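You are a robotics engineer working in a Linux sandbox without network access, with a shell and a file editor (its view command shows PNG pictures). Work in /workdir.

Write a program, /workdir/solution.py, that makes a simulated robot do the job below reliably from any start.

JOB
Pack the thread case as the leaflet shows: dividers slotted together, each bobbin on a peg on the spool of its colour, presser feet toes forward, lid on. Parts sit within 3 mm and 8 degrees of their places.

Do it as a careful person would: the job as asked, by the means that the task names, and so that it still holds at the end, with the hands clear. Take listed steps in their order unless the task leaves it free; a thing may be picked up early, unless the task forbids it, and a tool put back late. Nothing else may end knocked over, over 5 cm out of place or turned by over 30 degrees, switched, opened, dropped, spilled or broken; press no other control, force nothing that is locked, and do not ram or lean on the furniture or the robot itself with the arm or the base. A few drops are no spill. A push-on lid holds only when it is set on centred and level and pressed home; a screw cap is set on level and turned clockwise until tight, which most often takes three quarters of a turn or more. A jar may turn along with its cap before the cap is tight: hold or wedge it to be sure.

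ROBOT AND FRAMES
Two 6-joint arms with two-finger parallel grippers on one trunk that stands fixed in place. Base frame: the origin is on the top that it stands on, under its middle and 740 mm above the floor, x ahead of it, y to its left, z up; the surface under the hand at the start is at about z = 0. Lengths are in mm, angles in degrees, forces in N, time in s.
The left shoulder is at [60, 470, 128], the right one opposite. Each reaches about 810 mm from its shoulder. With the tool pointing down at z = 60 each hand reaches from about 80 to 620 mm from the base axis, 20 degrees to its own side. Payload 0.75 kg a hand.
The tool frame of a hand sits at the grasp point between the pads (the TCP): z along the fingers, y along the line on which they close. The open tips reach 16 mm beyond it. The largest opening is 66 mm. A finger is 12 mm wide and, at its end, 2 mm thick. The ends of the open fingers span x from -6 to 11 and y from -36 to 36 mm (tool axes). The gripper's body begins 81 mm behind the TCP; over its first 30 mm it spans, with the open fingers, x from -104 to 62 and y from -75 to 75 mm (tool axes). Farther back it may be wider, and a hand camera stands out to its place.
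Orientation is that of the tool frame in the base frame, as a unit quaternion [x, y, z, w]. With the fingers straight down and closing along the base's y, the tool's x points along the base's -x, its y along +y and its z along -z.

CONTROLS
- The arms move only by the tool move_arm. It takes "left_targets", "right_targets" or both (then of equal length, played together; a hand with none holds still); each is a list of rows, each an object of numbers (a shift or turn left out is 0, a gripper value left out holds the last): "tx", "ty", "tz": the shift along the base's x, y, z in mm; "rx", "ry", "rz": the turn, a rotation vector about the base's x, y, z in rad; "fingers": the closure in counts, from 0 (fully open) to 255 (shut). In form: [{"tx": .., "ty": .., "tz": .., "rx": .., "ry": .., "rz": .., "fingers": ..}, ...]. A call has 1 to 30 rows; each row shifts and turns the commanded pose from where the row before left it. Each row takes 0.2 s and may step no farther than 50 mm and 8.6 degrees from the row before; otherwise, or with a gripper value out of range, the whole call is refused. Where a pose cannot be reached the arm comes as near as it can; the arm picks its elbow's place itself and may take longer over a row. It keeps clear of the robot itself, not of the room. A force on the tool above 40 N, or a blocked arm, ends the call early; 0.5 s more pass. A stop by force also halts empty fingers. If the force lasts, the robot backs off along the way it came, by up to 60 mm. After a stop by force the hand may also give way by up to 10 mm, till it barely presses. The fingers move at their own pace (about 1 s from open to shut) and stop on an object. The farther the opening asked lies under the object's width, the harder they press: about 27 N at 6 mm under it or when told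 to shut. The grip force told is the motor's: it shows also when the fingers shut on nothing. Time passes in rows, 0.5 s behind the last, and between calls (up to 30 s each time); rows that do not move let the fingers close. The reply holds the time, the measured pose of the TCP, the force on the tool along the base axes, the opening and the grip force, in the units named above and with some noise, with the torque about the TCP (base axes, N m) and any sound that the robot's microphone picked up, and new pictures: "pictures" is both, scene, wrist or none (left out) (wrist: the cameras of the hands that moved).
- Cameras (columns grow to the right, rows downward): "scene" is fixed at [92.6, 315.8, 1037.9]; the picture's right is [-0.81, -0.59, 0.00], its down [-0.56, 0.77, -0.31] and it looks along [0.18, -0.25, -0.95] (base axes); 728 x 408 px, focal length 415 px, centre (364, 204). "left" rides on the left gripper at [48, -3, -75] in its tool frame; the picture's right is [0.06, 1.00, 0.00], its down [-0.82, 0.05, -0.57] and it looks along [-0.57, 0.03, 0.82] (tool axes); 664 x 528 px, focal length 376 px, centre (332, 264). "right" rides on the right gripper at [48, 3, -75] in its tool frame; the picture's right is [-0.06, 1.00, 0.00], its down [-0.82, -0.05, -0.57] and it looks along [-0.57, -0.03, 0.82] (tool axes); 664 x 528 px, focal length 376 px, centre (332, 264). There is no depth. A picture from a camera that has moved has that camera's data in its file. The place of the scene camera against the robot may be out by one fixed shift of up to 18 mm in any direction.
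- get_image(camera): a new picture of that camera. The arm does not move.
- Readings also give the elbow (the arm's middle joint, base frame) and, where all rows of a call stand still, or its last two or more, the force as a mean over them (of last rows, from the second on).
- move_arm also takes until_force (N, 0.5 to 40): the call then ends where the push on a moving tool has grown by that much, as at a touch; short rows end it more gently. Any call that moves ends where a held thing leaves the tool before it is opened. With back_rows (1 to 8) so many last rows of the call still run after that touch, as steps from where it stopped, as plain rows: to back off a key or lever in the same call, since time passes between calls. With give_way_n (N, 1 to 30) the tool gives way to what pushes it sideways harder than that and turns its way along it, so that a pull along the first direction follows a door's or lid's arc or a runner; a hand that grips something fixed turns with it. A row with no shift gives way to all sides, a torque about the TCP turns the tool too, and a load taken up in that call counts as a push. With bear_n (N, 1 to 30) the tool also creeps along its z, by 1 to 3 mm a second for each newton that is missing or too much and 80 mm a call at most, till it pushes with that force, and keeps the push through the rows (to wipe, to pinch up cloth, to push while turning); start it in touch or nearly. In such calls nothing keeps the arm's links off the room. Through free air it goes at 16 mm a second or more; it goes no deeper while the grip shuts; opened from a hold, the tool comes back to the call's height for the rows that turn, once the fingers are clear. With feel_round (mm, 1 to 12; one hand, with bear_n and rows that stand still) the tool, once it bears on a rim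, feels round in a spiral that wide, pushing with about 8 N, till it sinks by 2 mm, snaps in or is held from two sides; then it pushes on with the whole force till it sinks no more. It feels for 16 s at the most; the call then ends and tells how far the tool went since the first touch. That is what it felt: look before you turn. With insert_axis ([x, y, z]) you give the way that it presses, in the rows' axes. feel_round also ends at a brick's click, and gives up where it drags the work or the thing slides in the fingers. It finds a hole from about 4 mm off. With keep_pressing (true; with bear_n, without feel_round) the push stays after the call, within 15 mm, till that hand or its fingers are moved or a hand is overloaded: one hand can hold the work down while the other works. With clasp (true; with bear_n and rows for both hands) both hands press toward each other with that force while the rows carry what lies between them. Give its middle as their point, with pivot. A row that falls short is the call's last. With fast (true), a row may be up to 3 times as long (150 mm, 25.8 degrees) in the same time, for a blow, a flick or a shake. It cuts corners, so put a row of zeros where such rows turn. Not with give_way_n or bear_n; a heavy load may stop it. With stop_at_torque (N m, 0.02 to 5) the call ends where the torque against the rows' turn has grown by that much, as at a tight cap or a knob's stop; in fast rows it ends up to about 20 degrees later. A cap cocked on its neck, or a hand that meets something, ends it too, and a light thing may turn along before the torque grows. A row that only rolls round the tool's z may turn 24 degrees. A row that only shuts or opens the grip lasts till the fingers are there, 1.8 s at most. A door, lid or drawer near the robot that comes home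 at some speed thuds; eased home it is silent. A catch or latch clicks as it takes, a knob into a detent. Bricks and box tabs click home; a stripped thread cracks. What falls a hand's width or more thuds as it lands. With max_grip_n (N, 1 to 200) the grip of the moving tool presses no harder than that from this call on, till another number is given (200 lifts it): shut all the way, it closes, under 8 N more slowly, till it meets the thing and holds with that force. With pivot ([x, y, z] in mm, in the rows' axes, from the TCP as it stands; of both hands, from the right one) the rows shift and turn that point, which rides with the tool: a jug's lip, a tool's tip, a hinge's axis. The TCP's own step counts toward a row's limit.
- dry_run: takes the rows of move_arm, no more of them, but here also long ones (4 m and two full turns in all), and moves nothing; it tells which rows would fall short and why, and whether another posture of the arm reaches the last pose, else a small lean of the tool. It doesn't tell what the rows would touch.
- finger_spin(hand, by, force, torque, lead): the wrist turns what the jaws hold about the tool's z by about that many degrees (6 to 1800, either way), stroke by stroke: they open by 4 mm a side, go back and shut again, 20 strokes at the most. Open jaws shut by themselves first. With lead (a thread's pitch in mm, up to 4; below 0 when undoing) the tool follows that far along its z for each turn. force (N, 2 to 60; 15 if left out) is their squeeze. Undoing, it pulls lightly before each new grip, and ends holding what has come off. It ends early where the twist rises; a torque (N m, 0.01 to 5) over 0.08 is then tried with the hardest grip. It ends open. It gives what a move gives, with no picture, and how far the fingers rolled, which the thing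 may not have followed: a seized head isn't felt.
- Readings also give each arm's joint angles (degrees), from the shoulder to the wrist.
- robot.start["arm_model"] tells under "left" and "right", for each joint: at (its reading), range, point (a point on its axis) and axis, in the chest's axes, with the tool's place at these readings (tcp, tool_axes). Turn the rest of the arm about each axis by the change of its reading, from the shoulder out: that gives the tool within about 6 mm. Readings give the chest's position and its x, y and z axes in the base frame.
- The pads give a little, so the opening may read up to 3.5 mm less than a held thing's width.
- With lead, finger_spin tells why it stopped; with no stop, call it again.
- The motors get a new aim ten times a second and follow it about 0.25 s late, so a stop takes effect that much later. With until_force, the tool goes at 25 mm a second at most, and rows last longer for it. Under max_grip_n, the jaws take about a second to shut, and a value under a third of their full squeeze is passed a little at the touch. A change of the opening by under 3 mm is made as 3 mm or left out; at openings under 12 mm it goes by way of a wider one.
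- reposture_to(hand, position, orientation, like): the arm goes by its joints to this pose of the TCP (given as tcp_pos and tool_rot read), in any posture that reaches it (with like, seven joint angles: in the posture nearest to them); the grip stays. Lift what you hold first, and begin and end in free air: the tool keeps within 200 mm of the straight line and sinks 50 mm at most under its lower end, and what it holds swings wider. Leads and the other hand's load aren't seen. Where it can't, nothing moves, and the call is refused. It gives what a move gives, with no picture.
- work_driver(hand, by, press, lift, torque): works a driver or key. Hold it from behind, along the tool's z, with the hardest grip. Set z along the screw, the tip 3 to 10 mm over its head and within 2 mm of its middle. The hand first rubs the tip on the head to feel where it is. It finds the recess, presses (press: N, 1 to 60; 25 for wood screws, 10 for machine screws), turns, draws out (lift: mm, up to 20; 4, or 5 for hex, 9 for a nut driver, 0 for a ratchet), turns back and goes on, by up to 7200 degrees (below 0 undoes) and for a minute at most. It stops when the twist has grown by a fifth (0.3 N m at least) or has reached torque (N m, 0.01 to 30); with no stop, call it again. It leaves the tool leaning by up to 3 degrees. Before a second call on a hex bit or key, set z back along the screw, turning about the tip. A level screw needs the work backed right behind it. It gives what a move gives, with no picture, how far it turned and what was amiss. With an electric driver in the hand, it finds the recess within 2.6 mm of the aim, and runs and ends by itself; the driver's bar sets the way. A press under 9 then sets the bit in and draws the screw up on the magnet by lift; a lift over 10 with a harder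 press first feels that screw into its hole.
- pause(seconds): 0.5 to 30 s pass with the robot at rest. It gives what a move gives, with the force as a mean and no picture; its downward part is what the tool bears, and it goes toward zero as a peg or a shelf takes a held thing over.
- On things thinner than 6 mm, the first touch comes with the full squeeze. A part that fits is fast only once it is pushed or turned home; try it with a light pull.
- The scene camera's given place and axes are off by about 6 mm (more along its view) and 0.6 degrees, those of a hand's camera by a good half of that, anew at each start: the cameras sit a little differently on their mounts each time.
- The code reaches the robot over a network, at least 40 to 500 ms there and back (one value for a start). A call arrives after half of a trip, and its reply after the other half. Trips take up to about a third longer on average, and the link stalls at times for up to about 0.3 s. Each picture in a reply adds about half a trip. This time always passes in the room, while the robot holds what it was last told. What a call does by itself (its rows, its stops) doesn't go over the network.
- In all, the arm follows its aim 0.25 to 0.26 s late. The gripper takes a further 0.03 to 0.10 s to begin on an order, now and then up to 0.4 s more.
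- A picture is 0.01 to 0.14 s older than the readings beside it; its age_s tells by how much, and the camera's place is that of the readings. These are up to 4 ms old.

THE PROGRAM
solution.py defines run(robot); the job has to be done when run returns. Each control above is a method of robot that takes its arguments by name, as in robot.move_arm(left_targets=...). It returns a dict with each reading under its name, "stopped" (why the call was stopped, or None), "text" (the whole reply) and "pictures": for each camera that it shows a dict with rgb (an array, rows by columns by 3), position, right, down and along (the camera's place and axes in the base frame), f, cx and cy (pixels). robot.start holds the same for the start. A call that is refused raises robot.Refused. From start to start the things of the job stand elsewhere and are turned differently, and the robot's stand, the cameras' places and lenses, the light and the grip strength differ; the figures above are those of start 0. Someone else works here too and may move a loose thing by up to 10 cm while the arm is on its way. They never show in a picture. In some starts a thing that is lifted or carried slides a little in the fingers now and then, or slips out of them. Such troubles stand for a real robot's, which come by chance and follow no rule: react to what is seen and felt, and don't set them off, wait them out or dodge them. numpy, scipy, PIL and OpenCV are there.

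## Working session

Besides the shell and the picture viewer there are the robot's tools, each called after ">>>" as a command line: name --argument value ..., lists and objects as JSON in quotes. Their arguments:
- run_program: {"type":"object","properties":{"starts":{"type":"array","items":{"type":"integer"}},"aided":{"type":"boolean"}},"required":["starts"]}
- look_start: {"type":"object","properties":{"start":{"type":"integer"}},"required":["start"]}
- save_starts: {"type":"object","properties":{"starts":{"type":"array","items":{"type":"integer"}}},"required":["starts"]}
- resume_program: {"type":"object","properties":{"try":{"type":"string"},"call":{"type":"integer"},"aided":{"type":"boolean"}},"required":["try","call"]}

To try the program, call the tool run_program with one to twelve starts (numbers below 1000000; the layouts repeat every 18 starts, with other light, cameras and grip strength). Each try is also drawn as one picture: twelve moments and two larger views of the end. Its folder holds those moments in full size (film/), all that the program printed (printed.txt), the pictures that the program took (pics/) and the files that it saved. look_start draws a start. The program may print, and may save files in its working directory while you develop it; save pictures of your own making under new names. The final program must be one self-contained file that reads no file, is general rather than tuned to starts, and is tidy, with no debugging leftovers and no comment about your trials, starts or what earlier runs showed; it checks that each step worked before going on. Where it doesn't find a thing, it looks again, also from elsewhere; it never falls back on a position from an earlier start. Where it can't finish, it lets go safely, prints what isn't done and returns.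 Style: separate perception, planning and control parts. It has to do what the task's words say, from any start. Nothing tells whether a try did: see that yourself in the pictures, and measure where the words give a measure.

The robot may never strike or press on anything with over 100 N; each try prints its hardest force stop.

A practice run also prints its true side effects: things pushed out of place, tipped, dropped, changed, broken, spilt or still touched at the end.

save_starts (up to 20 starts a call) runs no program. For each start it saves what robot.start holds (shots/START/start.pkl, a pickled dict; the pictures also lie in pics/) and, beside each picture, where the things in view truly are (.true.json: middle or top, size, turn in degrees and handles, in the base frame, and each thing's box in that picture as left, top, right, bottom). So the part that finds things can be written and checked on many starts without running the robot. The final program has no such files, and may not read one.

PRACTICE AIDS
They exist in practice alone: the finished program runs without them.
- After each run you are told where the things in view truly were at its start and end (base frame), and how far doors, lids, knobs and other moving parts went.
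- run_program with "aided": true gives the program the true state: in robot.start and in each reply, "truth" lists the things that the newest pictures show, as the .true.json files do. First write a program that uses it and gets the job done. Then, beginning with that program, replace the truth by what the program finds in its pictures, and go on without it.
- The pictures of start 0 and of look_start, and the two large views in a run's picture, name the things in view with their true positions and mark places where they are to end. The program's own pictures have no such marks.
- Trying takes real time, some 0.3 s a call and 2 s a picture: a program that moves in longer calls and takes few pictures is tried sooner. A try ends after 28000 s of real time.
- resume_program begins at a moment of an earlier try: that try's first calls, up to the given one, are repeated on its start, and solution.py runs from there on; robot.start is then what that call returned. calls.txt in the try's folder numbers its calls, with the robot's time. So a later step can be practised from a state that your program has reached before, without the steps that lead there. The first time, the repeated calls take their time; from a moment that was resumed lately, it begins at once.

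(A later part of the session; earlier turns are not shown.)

```bash
cd /workdir; mkdir -p v; python3 -c "
import json,pickle,numpy as np
from PIL import Image, ImageDraw
for s in range(18):
    t=json.load(open(f'shots/{s}/pics/000_scene.true.json'))
    st=pickle.load(open(f'shots/{s}/start.pkl','rb'))
    print('---',s,len(t['things']),st['pictures']['scene']['position'],st['pictures']['scene']['f'],st['pictures']['left']['f'],st['left_tcp_pos'],st['right_tcp_pos'], st['arm_model']['left']['point'][1])
    if s>=8: print('; '.join(f\"{o['name']} {[int(c) for c in o['centre']]} {o['yaw']:.0f}\"+(f\" TILT {o['tilt']}\" if o['tilt'] else '') for o in t['things'] if 'short' not in o['name']))
    else: print([o for o in t['things'] if o['tilt']])
for g in range(3):
    im=Image.new('RGB',(728*2,408*3))
    for i in range(6):
        s=g*6+i
        st=pickle.load(open(f'shots/{s}/start.pkl','rb'))
        p=Image.fromarray(st['pictures']['scene']['rgb'])
        ImageDraw.Draw(p).text((5,5),str(s),fill=(255,0,0))
        im.paste(p,((i%2)*728,(i//2)*408))
    im.save(f'v/scenes{g}.png')
"
```

```text
--- 0 16 [  92.6  315.8 1037.9] 415.3 376.4 [329.7, 127.4, 209.7] [337.9, -94.8, 209.1] [60.0, 470.0, 0.0]
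[]
--- 1 16 [  73.2 -143.5 1118.8] 464.2 376.4 [359.3, 213.5, 211.4] [277.1, -74.2, 252.4] [60.0, 470.0, 0.0]
[]
--- 2 16 [  81.7   68.2 1062.2] 508.3 376.4 [341.4, 242.7, 265.7] [346.6, -51.3, 208.3] [60.0, 470.0, 0.0]
[]
--- 3 16 [ -77.3 -100.8 1071.8] 452.8 376.4 [340.3, 243.0, 250.1] [341.8, -81.7, 209.7] [60.0, 470.0, 0.0]
[]
--- 4 16 [-110.    86.7 1458.3] 560.5 376.4 [354.9, 303.7, 283.3] [346.3, -51.9, 209.6] [60.0, 470.0, 0.0]
[]
--- 5 16 [-154.5  232.2 1443.3] 560.5 376.4 [320.4, 270.3, 278.6] [287.2, -6.8, 209.4] [60.0, 470.0, 0.0]
[{'name': 'bobbin peg', 'centre': [447.0, 130.0, 10.0], 'size': [21.0, 21.0, 38.0], 'yaw': 50.0, 'tilt': 66, 'foot_top_z': [-11.0, 32.0], 'box': [346, 142, 354, 153]}]
--- 6 16 [  38.1   59.6 1110.7] 403.6 376.4 [388.2, 259.6, 235.0] [279.1, -72.4, 257.4] [60.0, 470.0, 0.0]
[]
--- 7 16 [ -62.4  195.  1426.2] 560.5 376.4 [274.9, 224.8, 306.8] [348.4, -46.6, 209.9] [60.0, 470.0, 0.0]
[]
--- 8 16 [  69.2 -228.7 1007.7] 432.8 376.4 [376.1, 181.3, 210.2] [331.5, -117.0, 209.4] [60.0, 470.0, 0.0]
thread case [293, -7, 15] -93; long divider [463, 302, 22] -99; red spool [402, 166, 29] 99; bobbin peg [416, 73, 29] -85; red bobbin [230, 203, 30] -108; teal spool [150, -72, 29] -88; bobbin peg [398, -100, 19] 28; teal bobbin [266, 313, 30] -108; purple spool [271, 390, 29] 109; bobbin peg [132, 5, 19] -84; purple bobbin [248, 258, 30] -108; foot block [58, -313, 19] -101; gold presser foot [239, -172, 19] 122; white presser foot [207, -246, 19] -164
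--- 9 16 [-161.   104.4 1055.7] 454.6 376.4 [299.9, 292.2, 299.3] [343.0, -72.1, 208.9] [60.0, 470.0, 0.0]
thread case [348, 50, 15] -90; long divider [501, 332, 22] -80; red spool [112, 187, 29] 73; bobbin peg [459, -71, 19] 68; red bobbin [268, 252, 30] -90; teal spool [353, 328, 29] -78; bobbin peg [173, 117, 19] 145; teal bobbin [268, 368, 30] -90; purple spool [172, 347, 29] 157; bobbin peg [444, 194, 19] -42; purple bobbin [268, 310, 30] -90; foot block [307, -256, 19] -67; gold presser foot [247, 85, 19] -178; white presser foot [334, 213, 19] 178
--- 10 16 [  16.4    7.2 1019.3] 498.4 376.4 [357.1, 216.9, 212.0] [332.3, -115.2, 253.5] [60.0, 470.0, 0.0]
thread case [238, -37, 15] 62; long divider [507, 231, 22] -89; red spool [455, 339, 29] -13; bobbin peg [693, 205, 19] -127; red bobbin [260, 144, 30] -91; teal spool [277, 382, 29] 17; bobbin peg [454, 75, 19] -90; teal bobbin [262, 260, 30] -91; purple spool [164, 194, 29] 74; bobbin peg [378, 205, 19] -4; purple bobbin [261, 202, 30] -91; foot block [230, -403, 19] -15; white presser foot [341, -365, 19] 68; black presser foot [311, -252, 19] -174
--- 11 16 [-301.2 -643.3 1223.8] 558.7 376.4 [332.8, 116.1, 210.4] [366.0, -199.0, 211.2] [60.0, 470.0, 0.0]
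thread case [235, -126, 15] -7; long divider [436, 226, 22] -96; red spool [444, 379, 29] -137; bobbin peg [266, 249, 19] -168; red bobbin [203, 143, 30] -72; teal spool [211, 15, 29] -171; bobbin peg [297, 44, 19] 119; teal bobbin [168, 253, 30] -72; purple spool [362, 28, 29] -30; bobbin peg [427, 67, 19] 137; purple bobbin [185, 198, 30] -72; foot block [229, -343, 19] 98; gold presser foot [200, -443, 19] 113; white presser foot [127, -270, 19] 106
--- 12 16 [  78.3  -15.9 1156.8] 502.9 376.4 [313.5, 163.7, 241.8] [345.9, -62.1, 209.6] [60.0, 470.0, 0.0]
thread case [357, -47, 15] -78; long divider [496, 272, 22] -102; red spool [239, 248, 29] -14; bobbin peg [477, -198, 19] -80; red bobbin [136, 124, 30] -93; teal spool [215, -68, 29] 21; bobbin peg [289, 107, 19] -169; teal bobbin [142, 240, 30] -93; purple spool [273, 328, 29] 80; purple bobbin [139, 182, 30] -93; foot block [184, -351, 19] -11; white presser foot [146, -28, 19] 5; black presser foot [298, -213, 19] 37; oil bottle [175, -185, 39] 19
--- 13 16 [ 117.1  131.8 1094.8] 422.1 376.4 [360.2, 211.9, 211.3] [343.3, -70.7, 209.4] [60.0, 470.0, 0.0]
thread case [276, 51, 15] -29; long divider [455, 338, 22] -119; red spool [486, 200, 29] -64; bobbin peg [419, 127, 10] -90 TILT 90; red bobbin [292, 233, 30] -87; teal spool [585, 360, 29] -177; bobbin peg [387, -94, 19] 143; teal bobbin [285, 348, 30] -87; purple spool [99, 322, 29] -116; bobbin peg [442, -70, 19] -141; purple bobbin [288, 290, 30] -87; foot block [174, -301, 19] -119; gold presser foot [198, -147, 19] -110; white presser foot [358, -146, 19] -83
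--- 14 16 [ -76.9  103.4 1043.4] 560.5 376.4 [320.0, 269.6, 297.3] [286.7, -1.1, 209.3] [60.0, 470.0, 0.0]
thread case [264, 16, 15] 2; long divider [517, 321, 22] -91; red spool [312, 505, 29] -23; bobbin peg [67, 131, 19] 69; red bobbin [346, 247, 30] -76; teal spool [460, 158, 29] -144; bobbin peg [413, 64, 10] 83 TILT 90; teal bobbin [318, 360, 30] -76; purple spool [402, 495, 29] 50; bobbin peg [195, 143, 19] 151; purple bobbin [332, 303, 30] -76; foot block [256, -338, 19] 110; gold presser foot [154, -378, 19] -91; white presser foot [167, -243, 19] -47
--- 15 16 [  18.2  162.8 1083.7] 405.7 376.4 [325.8, 135.1, 237.2] [325.2, -134.5, 261.9] [60.0, 470.0, 0.0]
thread case [348, -50, 15] -90; long divider [493, 253, 22] -87; red spool [144, -32, 29] 54; bobbin peg [366, -230, 19] -52; red bobbin [160, 144, 30] -99; teal spool [335, 192, 29] -118; bobbin peg [422, 125, 19] -132; teal bobbin [178, 258, 30] -99; purple spool [319, 295, 29] 55; bobbin peg [492, -184, 19] 74; purple bobbin [169, 201, 30] -99; foot block [269, -389, 19] 137; gold presser foot [310, -269, 19] 110; white presser foot [354, -184, 19] -105
--- 16 16 [ -91.1   28.2 1024.7] 542.1 376.4 [384.4, 333.8, 272.2] [284.5, -36.0, 261.8] [60.0, 470.0, 0.0]
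thread case [308, 84, 15] -79; long divider [525, 344, 22] -93; red spool [262, 507, 29] 32; bobbin peg [151, 109, 19] -156; red bobbin [220, 268, 30] -101; teal spool [380, 255, 29] -175; bobbin peg [274, -168, 19] -82; teal bobbin [241, 382, 30] -101; purple spool [64, 218, 29] -6; bobbin peg [221, -127, 19] 76; purple bobbin [231, 325, 30] -101; foot block [204, -224, 19] -92; gold presser foot [281, -322, 19] 162; white presser foot [227, -327, 19] -31
--- 17 16 [  24.8 -173.4 1065.3] 481.0 376.4 [325.4, 137.0, 269.4] [340.9, -86.8, 210.2] [60.0, 470.0, 0.0]
thread case [263, 13, 15] 90; long divider [428, 296, 22] -102; red spool [158, 253, 29] 4; bobbin peg [63, 145, 19] -8; red bobbin [259, 211, 30] -76; teal spool [318, 454, 29] 59; bobbin peg [285, -137, 19] -73; teal bobbin [232, 324, 30] -76; purple spool [564, 311, 29] 135; bobbin peg [456, 144, 19] 36; purple bobbin [246, 267, 30] -76; foot block [76, -310, 19] 69; gold presser foot [148, -112, 19] -135; white presser foot [288, -251, 19] -110
```

View /workdir/v/scenes0.png

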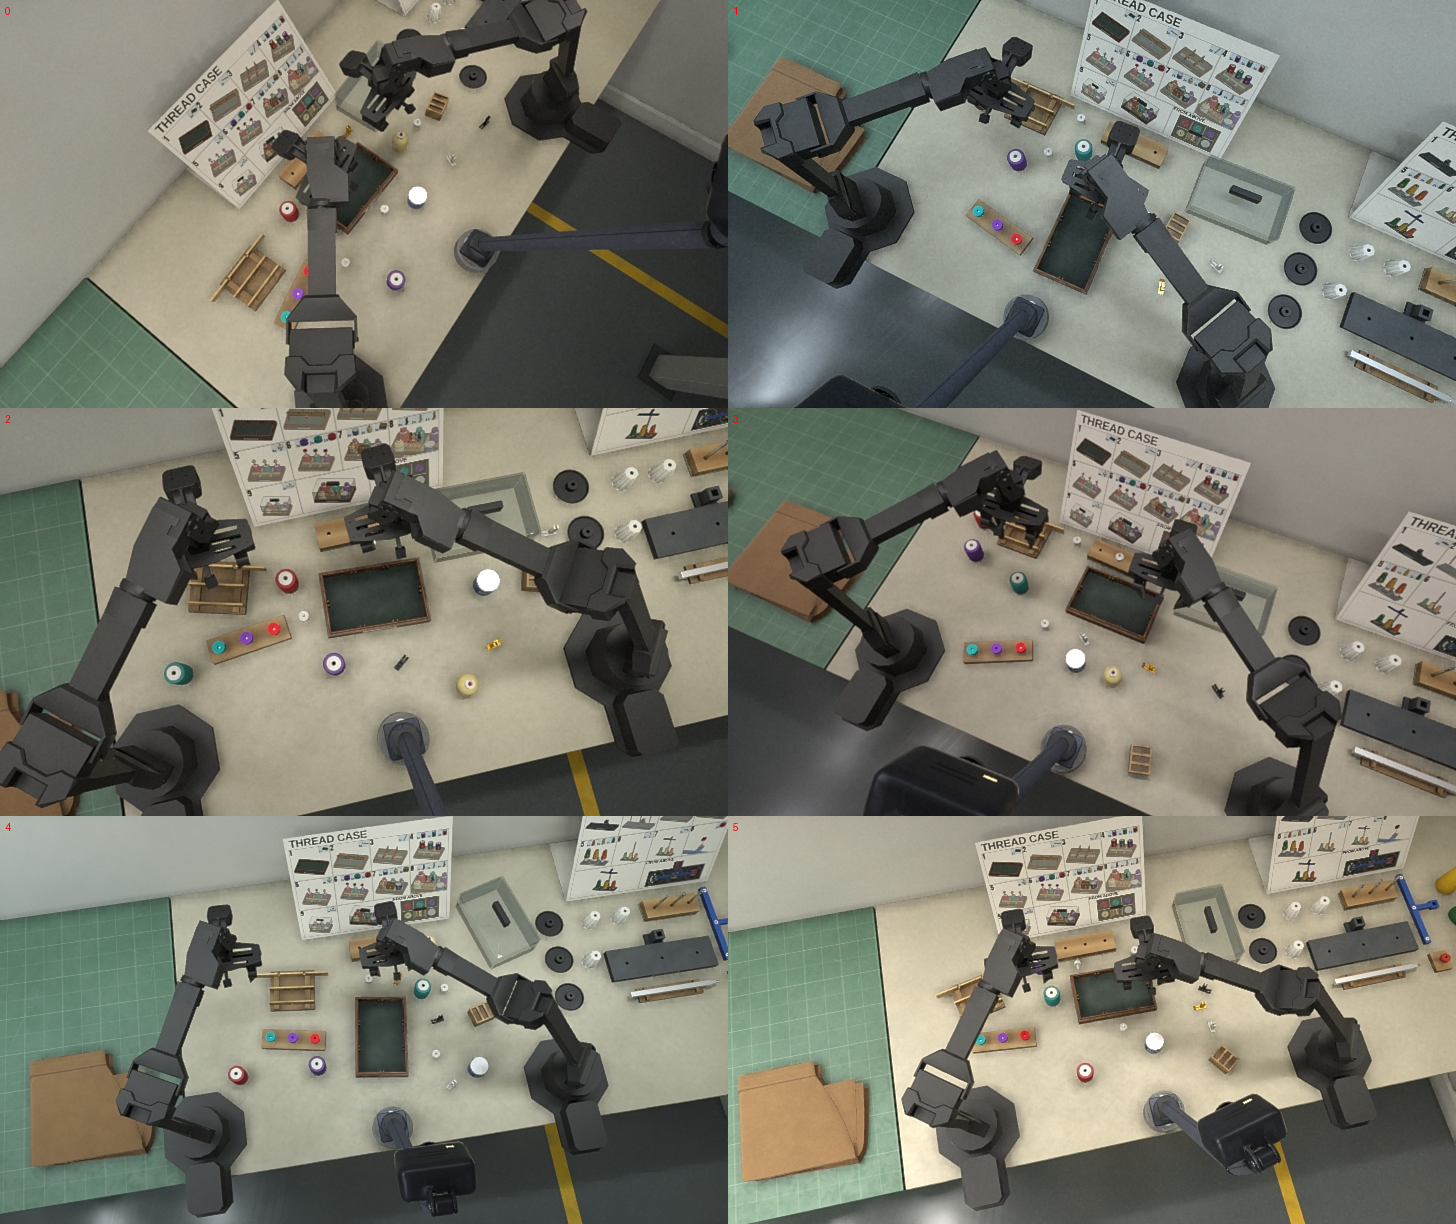

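View /workdir/v/scenes1.png

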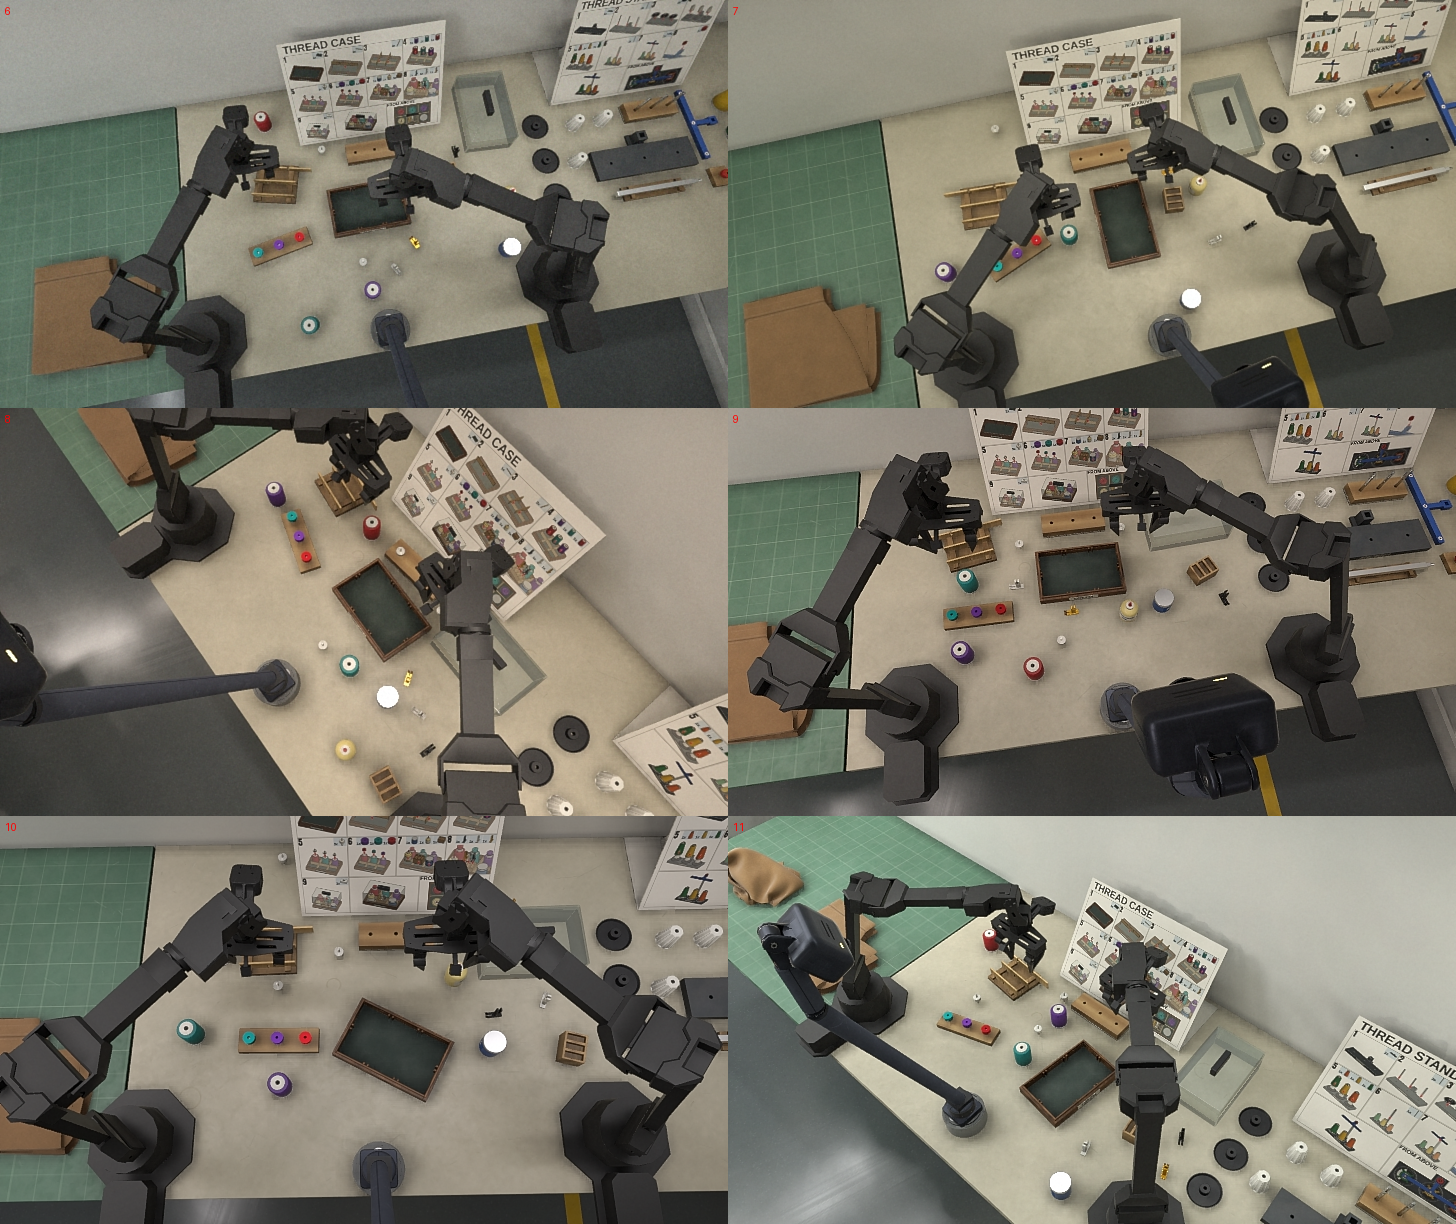

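View /workdir/v/scenes2.png

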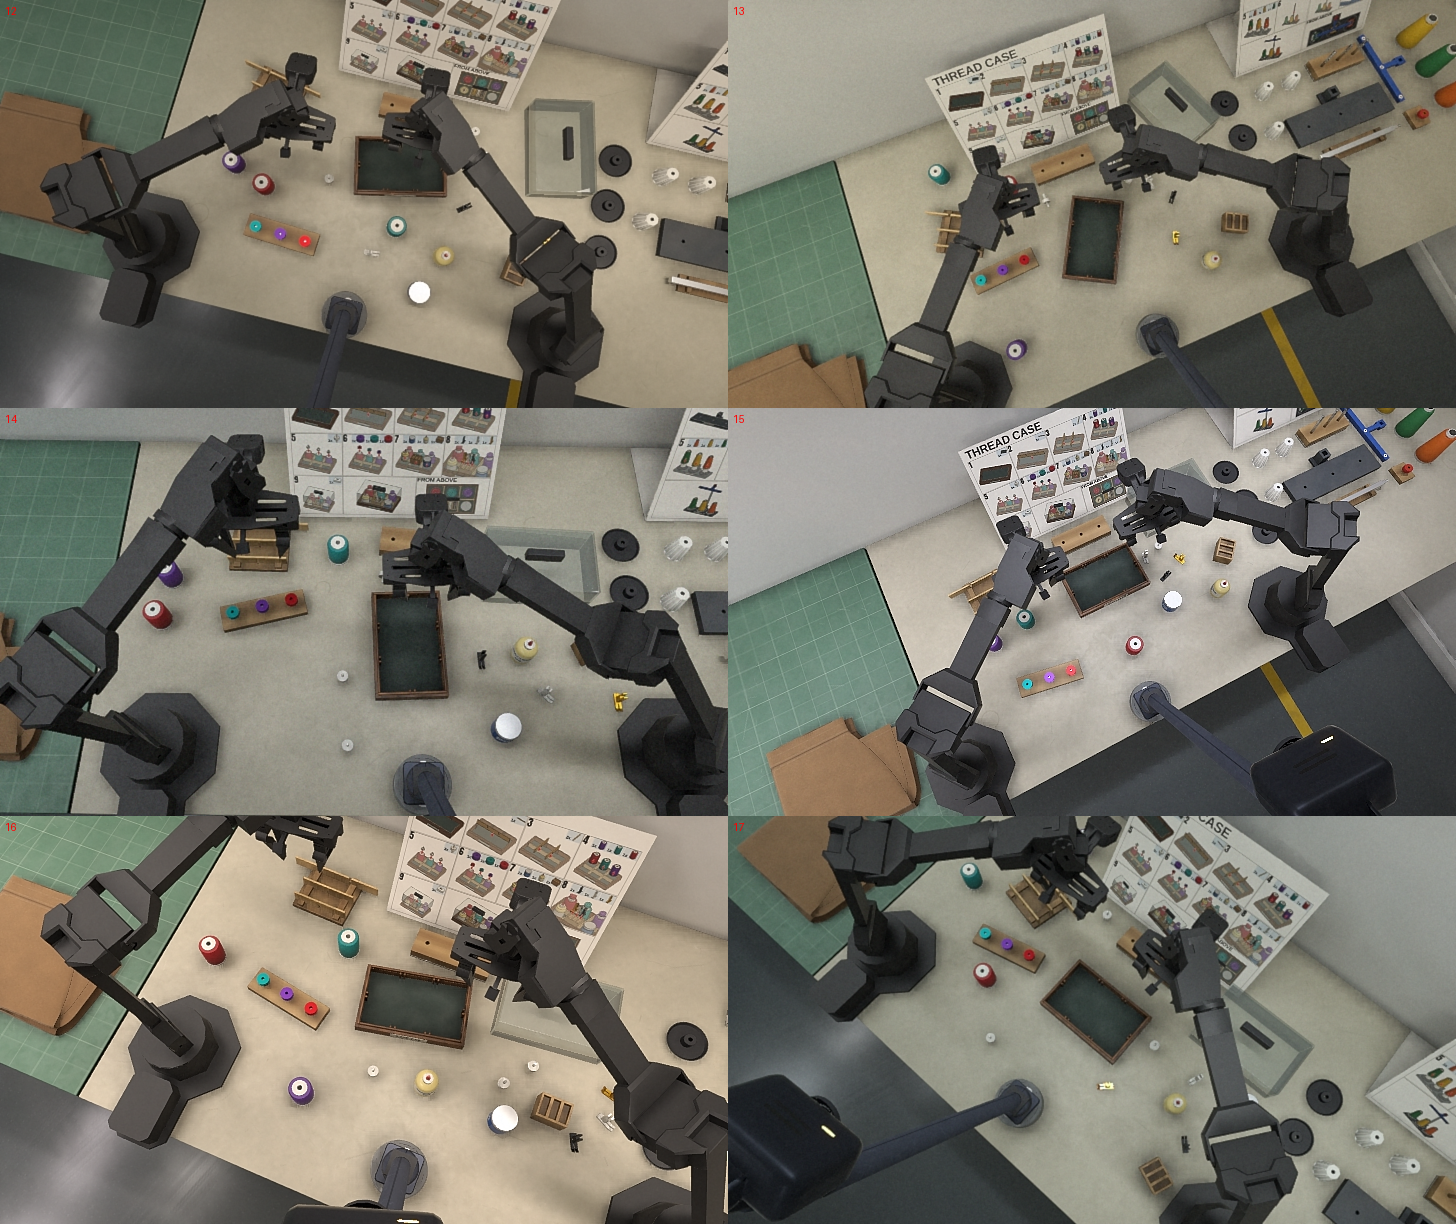

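```bash
cd /workdir; mkdir -p dev; cat > solution.py <<'EOF'
import numpy as np, pickle, time, os
from scipy.spatial.transform import Rotation as Rot
DOWN = np.array([[-1,0,0],[0,1,0],[0,0,-1.]])
def Rz(a): return Rot.from_euler('z',a,degrees=True).as_matrix()
def Ry(a): return Rot.from_euler('y',a,degrees=True).as_matrix()
LOG=[]
class Arm:
    def __init__(s,robot,side):
        s.r=robot; s.side=side
        s.p=np.array(robot.start[side+'_tcp_pos']); s.R=Rot.from_quat(robot.start[side+'_tool_rot']).as_matrix()
    def go(s,p,R,pic='wrist',**kw):
        p=np.array(p,float); d=p-s.p; rv=Rot.from_matrix(R@s.R.T).as_rotvec()
        n=int(max(1,np.ceil(np.linalg.norm(d)/40),np.ceil(np.degrees(np.linalg.norm(rv))/8)))
        rows=[dict(tx=d[0]/n,ty=d[1]/n,tz=d[2]/n,rx=rv[0]/n,ry=rv[1]/n,rz=rv[2]/n) for _ in range(n)]+[{}]*2
        rows=[{k:float(v) for k,v in r.items()} for r in rows]
        t=time.time()
        r=s.r.move_arm(**{s.side+'_targets':rows},pictures=pic,**kw)
        s.p=p; s.R=R
        mp=np.array(r[s.side+'_tcp_pos']); mR=Rot.from_quat(r[s.side+'_tool_rot']).as_matrix()
        print(s.side,p,'err',np.round(mp-p,1),np.round(np.degrees(Rot.from_matrix(mR@R.T).as_rotvec()),1),r['stopped'],'t',r['clock'],round(time.time()-t,1))
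        LOG.append(dict(r,cmd=(s.side,p,R)))
        return r
def run(robot):
    L=Arm(robot,'left'); R=Arm(robot,'right')
    print(os.getcwd(), [x for x in dir(robot) if x[0]!='_'])
    r=R.go([300,-400,250],DOWN,pic='none')
    print(r['text']); print(r.keys())
    r=L.go([400,120,260],Ry(-15)@DOWN)
    print(r['text']); print(r.get('truth'))
    L.go([480,130,270],Ry(-15)@DOWN)
    L.go([480,-30,270],Ry(-15)@DOWN)
    L.go([470,-30,190],Ry(-15)@DOWN)
    L.go([470,130,190],Ry(-15)@DOWN)
    L.go([300,40,150],Ry(20)@DOWN)
    L.go([250,40,100],DOWN)
    L.go([380,370,110],DOWN)
    L.go([380,370,110],Rz(-60)@DOWN)
    L.go([260,340,90],DOWN)
    L.go([230,205,90],DOWN)
    L.go([250,470,250],DOWN,pic='none')
    R.go([290,-270,90],DOWN)
    R.go([170,-178,80],DOWN)
    R.go([420,-80,90],DOWN)
    R.go([420,-200,220],DOWN)
    R.go([200,-50,130],DOWN)
    R.go([250,-470,250],DOWN,pic='scene')
    pickle.dump(LOG,open('log.pkl','wb'))
EOF
```

```text
(no output)
```

>>> run_program --starts '[0]' --aided true

```text
start 0: the program ran to its end; ended at 43 s after 19 calls; force stops 0; side effects: none; picture: runs/003_start0/film.png
truly, at the start (base frame, mm): thread case middle [347.0, 40.0, 15.0], turned -92.0 degrees; long divider middle [446.0, 374.0, 22.0], turned -88.0 degrees; short divider middle [366.0, 372.0, 22.0], turned -88.0 degrees; short divider middle [406.0, 373.0, 22.0], turned -88.0 degrees; red spool middle [432.0, 192.0, 29.0], turned 88.0 degrees; bobbin peg middle [243.0, 43.0, 19.0], turned -1.0 degrees; red bobbin middle [299.0, 281.0, 30.0], turned -78.0 degrees; teal spool middle [328.0, 201.0, 29.0], turned -170.0 degrees; bobbin peg middle [313.0, -210.0, 19.0], turned 67.0 degrees; teal bobbin middle [275.0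, 395.0, 30.0], turned -78.0 degrees; purple spool middle [117.0, 176.0, 29.0], turned -143.0 degrees; bobbin peg middle [241.0, 211.0, 19.0], turned -79.0 degrees; purple bobbin middle [287.0, 338.0, 30.0], turned -78.0 degrees; foot block middle [298.0, -285.0, 19.0], turned -78.0 degrees; gold presser foot middle [455.0, -80.0, 19.0], turned 175.0 degrees; white presser foot middle [181.0, -178.0, 19.0], turned 65.0 degrees
truly, at the end (base frame, mm): thread case middle [347.0, 40.0, 15.0], turned -92.0 degrees; long divider middle [446.0, 374.0, 22.0], turned -88.0 degrees; short divider middle [366.0, 372.0, 22.0], turned -88.0 degrees; short divider middle [406.0, 373.0, 22.0], turned -88.0 degrees; red spool middle [432.0, 192.0, 29.0], turned 88.0 degrees; bobbin peg middle [243.0, 43.0, 19.0], turned -1.0 degrees; red bobbin middle [299.0, 281.0, 30.0], turned -78.0 degrees; teal spool middle [328.0, 201.0, 29.0], turned -170.0 degrees; bobbin peg middle [313.0, -210.0, 19.0], turned 67.0 degrees; teal bobbin middle [275.0, 395.0, 30.0], turned -78.0 degrees; purple spool middle [117.0, 176.0, 29.0], turned -143.0 degrees; bobbin peg middle [241.0, 211.0, 19.0], turned -79.0 degrees; purple bobbin middle [287.0, 338.0, 30.0], turned -78.0 degrees; foot block middle [298.0, -285.0, 19.0], turned -78.0 degrees; gold presser foot middle [455.0, -80.0, 19.0], turned 175.0 degrees; white presser foot middle [181.0, -178.0, 19.0], turned 65.0 degrees
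 'foot_top_z': [0.0, 38.0]}, {'name': 'teal bobbin', 'centre': [275.0, 395.0, 30.0], 'size': [25.0, 24.0, 11.0], 'yaw': -78.0, 'tilt': 0, 'foot_top_z': [24.0, 35.0]}, {'name': 'purple spool', 'centre': [117.0, 176.0, 29.0], 'size': [44.0, 42.0, 58.0], 'yaw': -143.0, 'tilt': 0, 'foot_top_z': [0.0, 58.0]}, {'name': 'bobbin peg', 'centre': [241.0, 211.0, 19.0], 'size': [21.0, 21.0, 38.0], 'yaw': -79.0, 'tilt': 0, 'foot_top_z': [0.0, 38.0]}, {'name': 'purple bobbin', 'centre': [287.0, 338.0, 30.0], 'size': [25.0, 24.0, 11.0], 'yaw': -78.0, 'tilt': 0, 'foot_top_z': [24.0, 35.0]}, {'name': 'foot block', 'centre': [298.0, -285.0, 19.0], 'size': [59.0, 46.0, 38.0], 'yaw': -78.0, 'tilt': 0, 'foot_top_z': [0.0, 38.0]}, {'name': 'gold presser foot', 'centre': [455.0, -80.0, 19.0], 'size': [12.0, 36.0, 38.0], 'yaw': 175.0, 'tilt': 0, 'foot_top_z': [0.0, 38.0]}, {'name': 'white presser foot', 'centre': [181.0, -178.0, 19.0], 'size': [12.0, 36.0, 38.0], 'yaw': 65.0, 'tilt': 0, 'foot_top_z': [0.0, 38.0]}, {'name': 'black presser foot', 'centre': [165.0, -322.0, 19.0], 'size': [12.0, 36.0, 38.0], 'yaw': 172.0, 'tilt': 0, 'foot_top_z': [0.0, 38.0]}]
left [480. 130. 270.] err [-0.2 -1.8  3.8] [-0.7 -0.4 -0.3] None t 6.0 1.2
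left [480. -30. 270.] err [  1.9 155.5  -2.6] [-0.1  0.3  0.2] None t 7.1 0.9
left [470. -30. 190.] err [  1.2 153.9 -11.7] [ 0.3  0.7 -0.3] None t 9.0 1.4
left [470. 130. 190.] err [ -0.5 151.   -5.1] [-0.5  0.6 -0.3] None t 10.9 1.5
left [300.  40. 150.] err [  2.7 153.8   5.2] [-0.7 -1.   0.6] None t 13.1 1.5
left [250.  40. 100.] err [-1.000e-01  1.542e+02  3.000e-01] [-0.1  0.   0.3] None t 14.8 1.3
left [380. 370. 110.] err [ -7.1 151.3   0.7] [-1.3  0.3  0.1] None t 17.7 1.8
left [380. 370. 110.] err [ -6.1 151.6   1.4] [-1.6  1.8  0.4] None t 20.4 1.7
left [260. 340.  90.] err [ -0.9 154.1   5.7] [-1.4 -0.3  0.1] None t 23.1 1.7
left [230. 205.  90.] err [ -6.4 155.9   2.6] [-0.9  0.   0.1] None t 25.1 1.3
left [250. 470. 250.] err [ -2.8 149.1   1. ] [-2.1 -0.1 -0.1] None t 27.8 1.3
right [ 290. -270.   90.] err [-0.1 -0.2  8.8] [ 0.9 -0.6  0.1] None t 30.1 1.7
right [ 170. -178.   80.] err [-2.4 -4.6  5.9] [ 0.  -0.3  0. ] None t 32.0 1.4
right [420. -80.  90.] err [-5.  -1.5 -0.1] [-0.1  0.1  0. ] None t 34.5 1.7
right [ 420. -200.  220.] err [ 0.3  2.2 -7.6] [-0.3  0.9  0. ] None t 36.6 1.5
right [200. -50. 130.] err [-1.1 -4.   3.3] [-0.2 -0.3  0.2] None t 39.4 1.8
right [ 250. -470.  250.] err [-2.7  2.   4. ] [1.  0.5 0.1] None t 42.7 1.9
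```

```bash
cd /workdir; ls -R runs/003_start0 | head -70; cat runs/003_start0/calls.txt | cut -c1-200; python3 -c "
import pickle
L=pickle.load(open('runs/003_start0/log.pkl','rb'))
print(L[0].keys())
print(L[0]['text'])
print(L[3]['text'])
print(L[3]['pictures'].keys(), L[3]['pictures']['left'].keys())
print(L[3]['truth'][0])
"; head -c 400 runs/003_start0/printed.txt
```

```text
runs/003_start0:
calls.txt
film
film.png
log.pkl
pics
printed.txt
solution.py

runs/003_start0/film:
00_0s.png
01_6s.png
02_6s.png
03_13s.png
04_20s.png
05_20s.png
06_28s.png
07_28s.png
08_35s.png
09_43s.png
10_43s.png
11_43s.png

runs/003_start0/pics:
000_left.json
000_left.png
000_right.json
000_right.png
000_scene.json
000_scene.png
002_left.json
002_left.png
003_left.json
003_left.png
005_left.json
005_left.png
006_left.json
006_left.png
007_left.json
007_left.png
008_left.json
008_left.png
010_left.json
010_left.png
011_left.json
011_left.png
012_left.json
012_left.png
014_left.json
014_left.png
015_left.json
015_left.png
018_right.json
018_right.png
019_right.json
019_right.png
020_right.json
020_right.png
022_right.json
022_right.png
023_right.json
023_right.png
024_scene.json
024_scene.png
1 2.6 s move_arm
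2 4.3 s move_arm
3 6.0 s move_arm
4 7.1 s move_arm
5 9.0 s move_arm
6 10.9 s move_arm
7 13.1 s move_arm
8 14.8 s move_arm
9 17.7 s move_arm
10 20.4 s move_arm
11 23.1 s move_arm
12 25.1 s move_arm
13 27.8 s move_arm
14 30.1 s move_arm
15 32.0 s move_arm
16 34.5 s move_arm
17 36.6 s move_arm
18 39.4 s move_arm
19 42.7 s move_arm
dict_keys(['stopped', 'text', 'clock', 'left_tcp_pos', 'left_tool_rot', 'left_ft_force', 'left_mean force', 'left_wrist_torque', 'left_finger_gap', 'left_gripper_force', 'left_joint angles', 'left_elbow', 'right_tcp_pos', 'right_tool_rot', 'right_ft_force', 'right_mean force', 'right_wrist_torque', 'right_finger_gap', 'right_gripper_force', 'right_joint angles', 'right_elbow', "right joints allow a turn about the tool's z of", 'chest position', 'chest axes', 'truth', 'pictures', 'cmd'])
clock: 2.6
left_tcp_pos: [329.8, 127.2, 209.6]
left_tool_rot: [0.002, 1.0, 0.009, -0.007]
left_ft_force: [1.3, 0.0, 0.5]
left_mean force: [1.33, -1.91, 1.0]
left_wrist_torque: [0.11, 0.05, 0.03]
left_finger_gap: 65.9
left_gripper_force: 0.0
left_joint angles: [51.8, 16.2, 0.0, 71.9, 0.0, 93.2, 51.5]
left_elbow: [147.3, 358.9, 400.2]
right_tcp_pos: [300.1, -398.2, 256.8]
right_tool_rot: [-0.003, 1.0, 0.006, 0.002]
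right_ft_force: [5.4, 3.2, 3.7]
right_mean force: [5.76, 2.71, 4.12]
right_wrist_torque: [-0.04, 0.03, -0.13]
right_finger_gap: 65.9
right_gripper_force: 0.0
right_joint angles: [16.1, -20.5, 0.0, 105.4, 0.6, 94.8, 15.9]
right_elbow: [12.0, -483.9, 430.0]
right joints allow a turn about the tool's z of: [160.0, -190.0]
chest position: [0.2, 0.1, 127.9]
chest axes: [[1.0, 0.0, 0.0], [0.0, 1.0, 0.0], [0.0, 0.0, 1.0]]
clock: 7.1
left_tcp_pos: [481.9, 125.5, 267.4]
left_tool_rot: [-0.002, 0.992, -0.001, 0.128]
left_ft_force: [-3.0, 4.4, -1.4]
left_wrist_torque: [-0.08, 0.01, 0.05]
left_finger_gap: 65.9
left_gripper_force: 0.1
left_joint angles: [42.8, 44.4, 0.0, 13.5, -10.5, 110.9, 38.2]
left_elbow: [244.8, 299.2, 301.0]
left hand out of reach, approached as far as the arm can: row 1 (row 1: the arm is stretched; short by 33.0 mm and 0.0 degrees)
right_tcp_pos: [300.0, -398.2, 256.9]
right_tool_rot: [-0.002, 1.0, 0.006, 0.002]
right_ft_force: [5.0, 2.5, 4.1]
right_wrist_torque: [-0.04, 0.01, -0.03]
right_finger_gap: 65.9
right_gripper_force: 0.1
right_joint angles: [16.1, -20.6, 0.0, 105.4, 0.7, 94.8, 15.9]
right_elbow: [12.0, -483.9, 430.0]
left joints allow a turn about the tool's z of: [210.0, -130.0]
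chest position: [0.2, 0.1, 127.9]
chest axes: [[1.0, 0.0, 0.0], [0.0, 1.0, 0.0], [0.0, 0.0, 1.0]]
dict_keys(['left']) dict_keys(['position', 'right', 'down', 'along', 'f', 'cx', 'cy', 'age_s', 'rgb'])
{'name': 'thread case', 'centre': [347.0, 40.0, 15.0], 'size': [215.0, 138.0, 30.0], 'yaw': -92.0, 'tilt': 0, 'foot_top_z': [0.0, 30.0]}
/workdir/runs/003_start0 ['Refused', 'start']
right [ 300. -400.  250.] err [0.1 1.8 6.8] [ 0.7 -0.2  0.3] None t 2.6 1.2
clock: 2.6
left_tcp_pos: [329.8, 127.2, 209.6]
left_tool_rot: [0.002, 1.0, 0.009, -0.007]
left_ft_force: [1.3, 0.0, 0.5]
left_mean force: [1.33, -1.91, 1.0]
left_wrist_torque: [0.11, 0.05, 0.03]
left_finger_gap: 65.9
left_gripper_force: 0.0
left_joint angles: [51.8, 16.2, 0.0, 
```

View /workdir/runs/003_start0/pics/003_left.png

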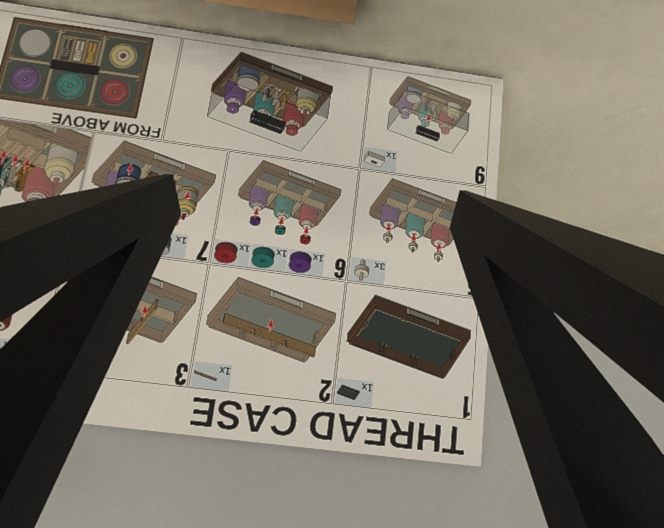

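View /workdir/runs/003_start0/film.png

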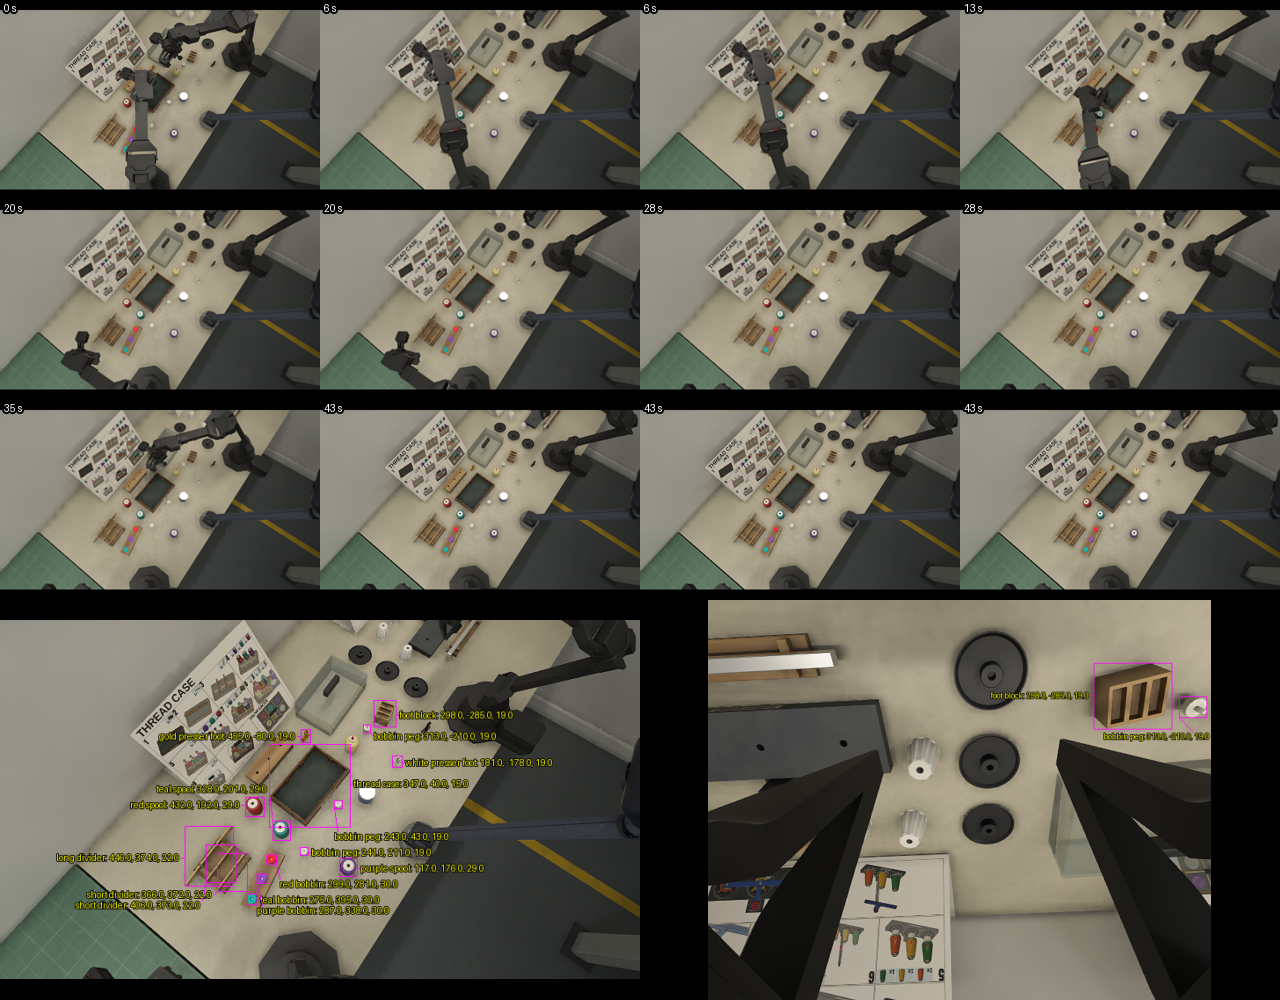

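```bash
cd /workdir; cat > dev/kin.py <<'EOF'
import numpy as np
from scipy.spatial.transform import Rotation as Rot
def Rx(a): a=np.radians(a); c,s=np.cos(a),np.sin(a); return np.array([[1,0,0],[0,c,-s],[0,s,c]])
def Ry(a): a=np.radians(a); c,s=np.cos(a),np.sin(a); return np.array([[c,0,s],[0,1,0],[-s,0,c]])
def Rz(a): a=np.radians(a); c,s=np.cos(a),np.sin(a); return np.array([[c,-s,0],[s,c,0],[0,0,1]])
DOWN=np.diag([-1.,1,-1])
SH={'left':np.array([60,470,128.]),'right':np.array([60,-470,128.])}
SG={'left':-1,'right':1}
TOOL=np.array([[0,0,1],[0,1,0],[-1,0,0.]])
L3=199.7
def fk(side,q):
    s=SG[side]
    R=Rz(s*q[0])@Ry(q[1]); p=SH[side]+R@[60,0,300]
    R=R@Ry(q[2]); 
    p=p+R@[300,0,0]
    R=R@Rx(s*q[3])@Ry(q[4])@Rx(s*q[5])
    return p+R@[L3,0,0], R@TOOL
if __name__=='__main__':
    import pickle
    L=pickle.load(open('runs/003_start0/log.pkl','rb'))
    for r in L[::2]:
        for side in SH:
            q=np.delete(r[side+'_joint angles'],2)
            p,R=fk(side,q)
            print(side,q,np.round(p-r[side+'_tcp_pos'],2),np.round(np.degrees((Rot.from_matrix(R)*Rot.from_quat(r[side+'_tool_rot']).inv()).as_rotvec()),2), r['chest position'])
EOF
python3 dev/kin.py
```

```text
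left [51.8 16.2 71.9  0.  93.2 51.5] [-299.72  380.83 -105.56] [ 7.068e+01  5.570e+01 -5.000e-02] [0.2, 0.1, 127.9]
right [ 16.1 -20.5 105.4   0.6  94.8  15.9] [-453.86 -131.33 -126.64] [-2.506e+01  8.656e+01 -7.000e-02] [0.2, 0.1, 127.9]
left [ 42.8  39.7  21.3 -10.3 106.9  38.5] [-256.69  237.32 -256.06] [61.18 66.1  -0.  ] [0.2, 0.1, 127.9]
right [ 16.1 -20.6 105.4   0.7  94.8  15.9] [-453.85 -130.99 -127.13] [-2.486e+01  8.651e+01 -5.000e-02] [0.2, 0.1, 127.9]
left [ 43.7  30.1  57.3 -10.   82.5  43.8] [-371.27  355.5  -155.42] [6.222e+01 6.511e+01 3.000e-02] [0.2, 0.1, 127.9]
right [ 16.1 -20.6 105.4   0.7  94.8  15.9] [-453.85 -130.99 -127.13] [-2.495e+01  8.651e+01  3.000e-02] [0.2, 0.1, 127.9]
left [41.6 11.7 91.  13.2 91.2 40.6] [-373.97  331.78    8.55] [ 5.966e+01  6.743e+01 -3.000e-02] [0.2, 0.1, 127.9]
right [ 16.1 -20.6 105.4   0.7  94.8  15.9] [-453.85 -130.99 -127.13] [-2.495e+01  8.651e+01  3.000e-02] [0.2, 0.1, 127.9]
left [-10.1  -2.9 116.5   1.3  67.  -10.5] [-582.91 -103.63   47.11] [-1.580e+01  8.864e+01  1.000e-02] [0.2, 0.1, 127.9]
right [ 16.1 -20.6 105.4   0.7  94.8  15.9] [-453.85 -130.99 -127.13] [-2.495e+01  8.651e+01  3.000e-02] [0.2, 0.1, 127.9]
left [ -8.3 -24.5 140.3   1.6  64.1  -9. ] [-594.2   -86.81   59.7 ] [-1.311e+01  8.907e+01 -7.000e-02] [0.2, 0.1, 127.9]
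right [ 16.1 -20.6 105.4   0.7  94.8  15.9] [-453.75 -130.99 -127.13] [-2.495e+01  8.651e+01  3.000e-02] [0.2, 0.1, 127.9]
left [-39.9 -21.7 107.5   1.6  95.5 -39.8] [-362.22 -302.67 -116.73] [-5.769e+01  6.917e+01  1.000e-02] [0.2, 0.1, 127.9]
right [ 16.1 -20.6 105.4   0.7  94.8  15.9] [-453.75 -130.99 -127.13] [-2.495e+01  8.651e+01  3.000e-02] [0.2, 0.1, 127.9]
left [-39.9 -21.7 107.5   1.6  95.5 -39.8] [-362.32 -302.67 -116.73] [-5.769e+01  6.917e+01  1.000e-02] [0.2, 0.1, 127.9]
right [ 69.7  -3.  121.9  -0.4  61.   69.8] [-210.7  -569.62   81.84] [-84.41  31.28   0.1 ] [0.2, 0.1, 127.9]
left [-39.9 -21.7 107.5   1.6  95.5 -39.8] [-362.32 -302.67 -116.73] [-57.68  69.06   0.07] [0.2, 0.1, 127.9]
right [37.  19.3 66.7  0.3 94.9 36.9] [-379.27 -285.19 -117.22] [-54.05  71.91   0.08] [0.2, 0.1, 127.9]
left [-39.9 -21.7 107.5   1.6  95.5 -39.8] [-362.32 -302.77 -116.73] [-5.769e+01  6.917e+01  1.000e-02] [0.2, 0.1, 127.9]
right [ -0.4 -32.1 114.5   1.   98.   -0.5] [-455.85    3.33 -135.95] [ 0.69 89.93  0.12] [0.2, 0.1, 127.9]
```

```bash
cd /workdir; sed -i 's/R=R@Ry(q\[2\]); /R=R@Ry(q[2]-90)/' dev/kin.py; python3 dev/kin.py | head -12
```

```text
left [51.8 16.2 71.9  0.  93.2 51.5] [ 0.21 -0.32  0.05] [-0.01  0.01 -0.07] [0.2, 0.1, 127.9]
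right [ 16.1 -20.5 105.4   0.6  94.8  15.9] [ 0.47 -0.19  0.2 ] [-0.03  0.11 -0.09] [0.2, 0.1, 127.9]
left [ 42.8  39.7  21.3 -10.3 106.9  38.5] [ 0.03 -0.4  -0.43] [ 0.04  0.06 -0.02] [0.2, 0.1, 127.9]
right [ 16.1 -20.6 105.4   0.7  94.8  15.9] [0.26 0.08 0.54] [0.09 0.04 0.03] [0.2, 0.1, 127.9]
left [ 43.7  30.1  57.3 -10.   82.5  43.8] [ 0.74 -0.   -0.84] [0.03 0.05 0.02] [0.2, 0.1, 127.9]
right [ 16.1 -20.6 105.4   0.7  94.8  15.9] [0.26 0.08 0.54] [-0.02  0.04  0.03] [0.2, 0.1, 127.9]
left [41.6 11.7 91.  13.2 91.2 40.6] [ 0.3  -0.52 -0.26] [-0.04  0.08 -0.12] [0.2, 0.1, 127.9]
right [ 16.1 -20.6 105.4   0.7  94.8  15.9] [0.26 0.08 0.54] [-0.02  0.04  0.03] [0.2, 0.1, 127.9]
left [-10.1  -2.9 116.5   1.3  67.  -10.5] [0.49 0.29 0.2 ] [-0.02  0.03 -0.  ] [0.2, 0.1, 127.9]
right [ 16.1 -20.6 105.4   0.7  94.8  15.9] [0.26 0.08 0.54] [-0.02  0.04  0.03] [0.2, 0.1, 127.9]
left [ -8.3 -24.5 140.3   1.6  64.1  -9. ] [ 0.19 -0.1  -0.04] [-0.03  0.03 -0.12] [0.2, 0.1, 127.9]
right [ 16.1 -20.6 105.4   0.7  94.8  15.9] [0.36 0.08 0.54] [-0.02  0.04  0.03] [0.2, 0.1, 127.9]
```

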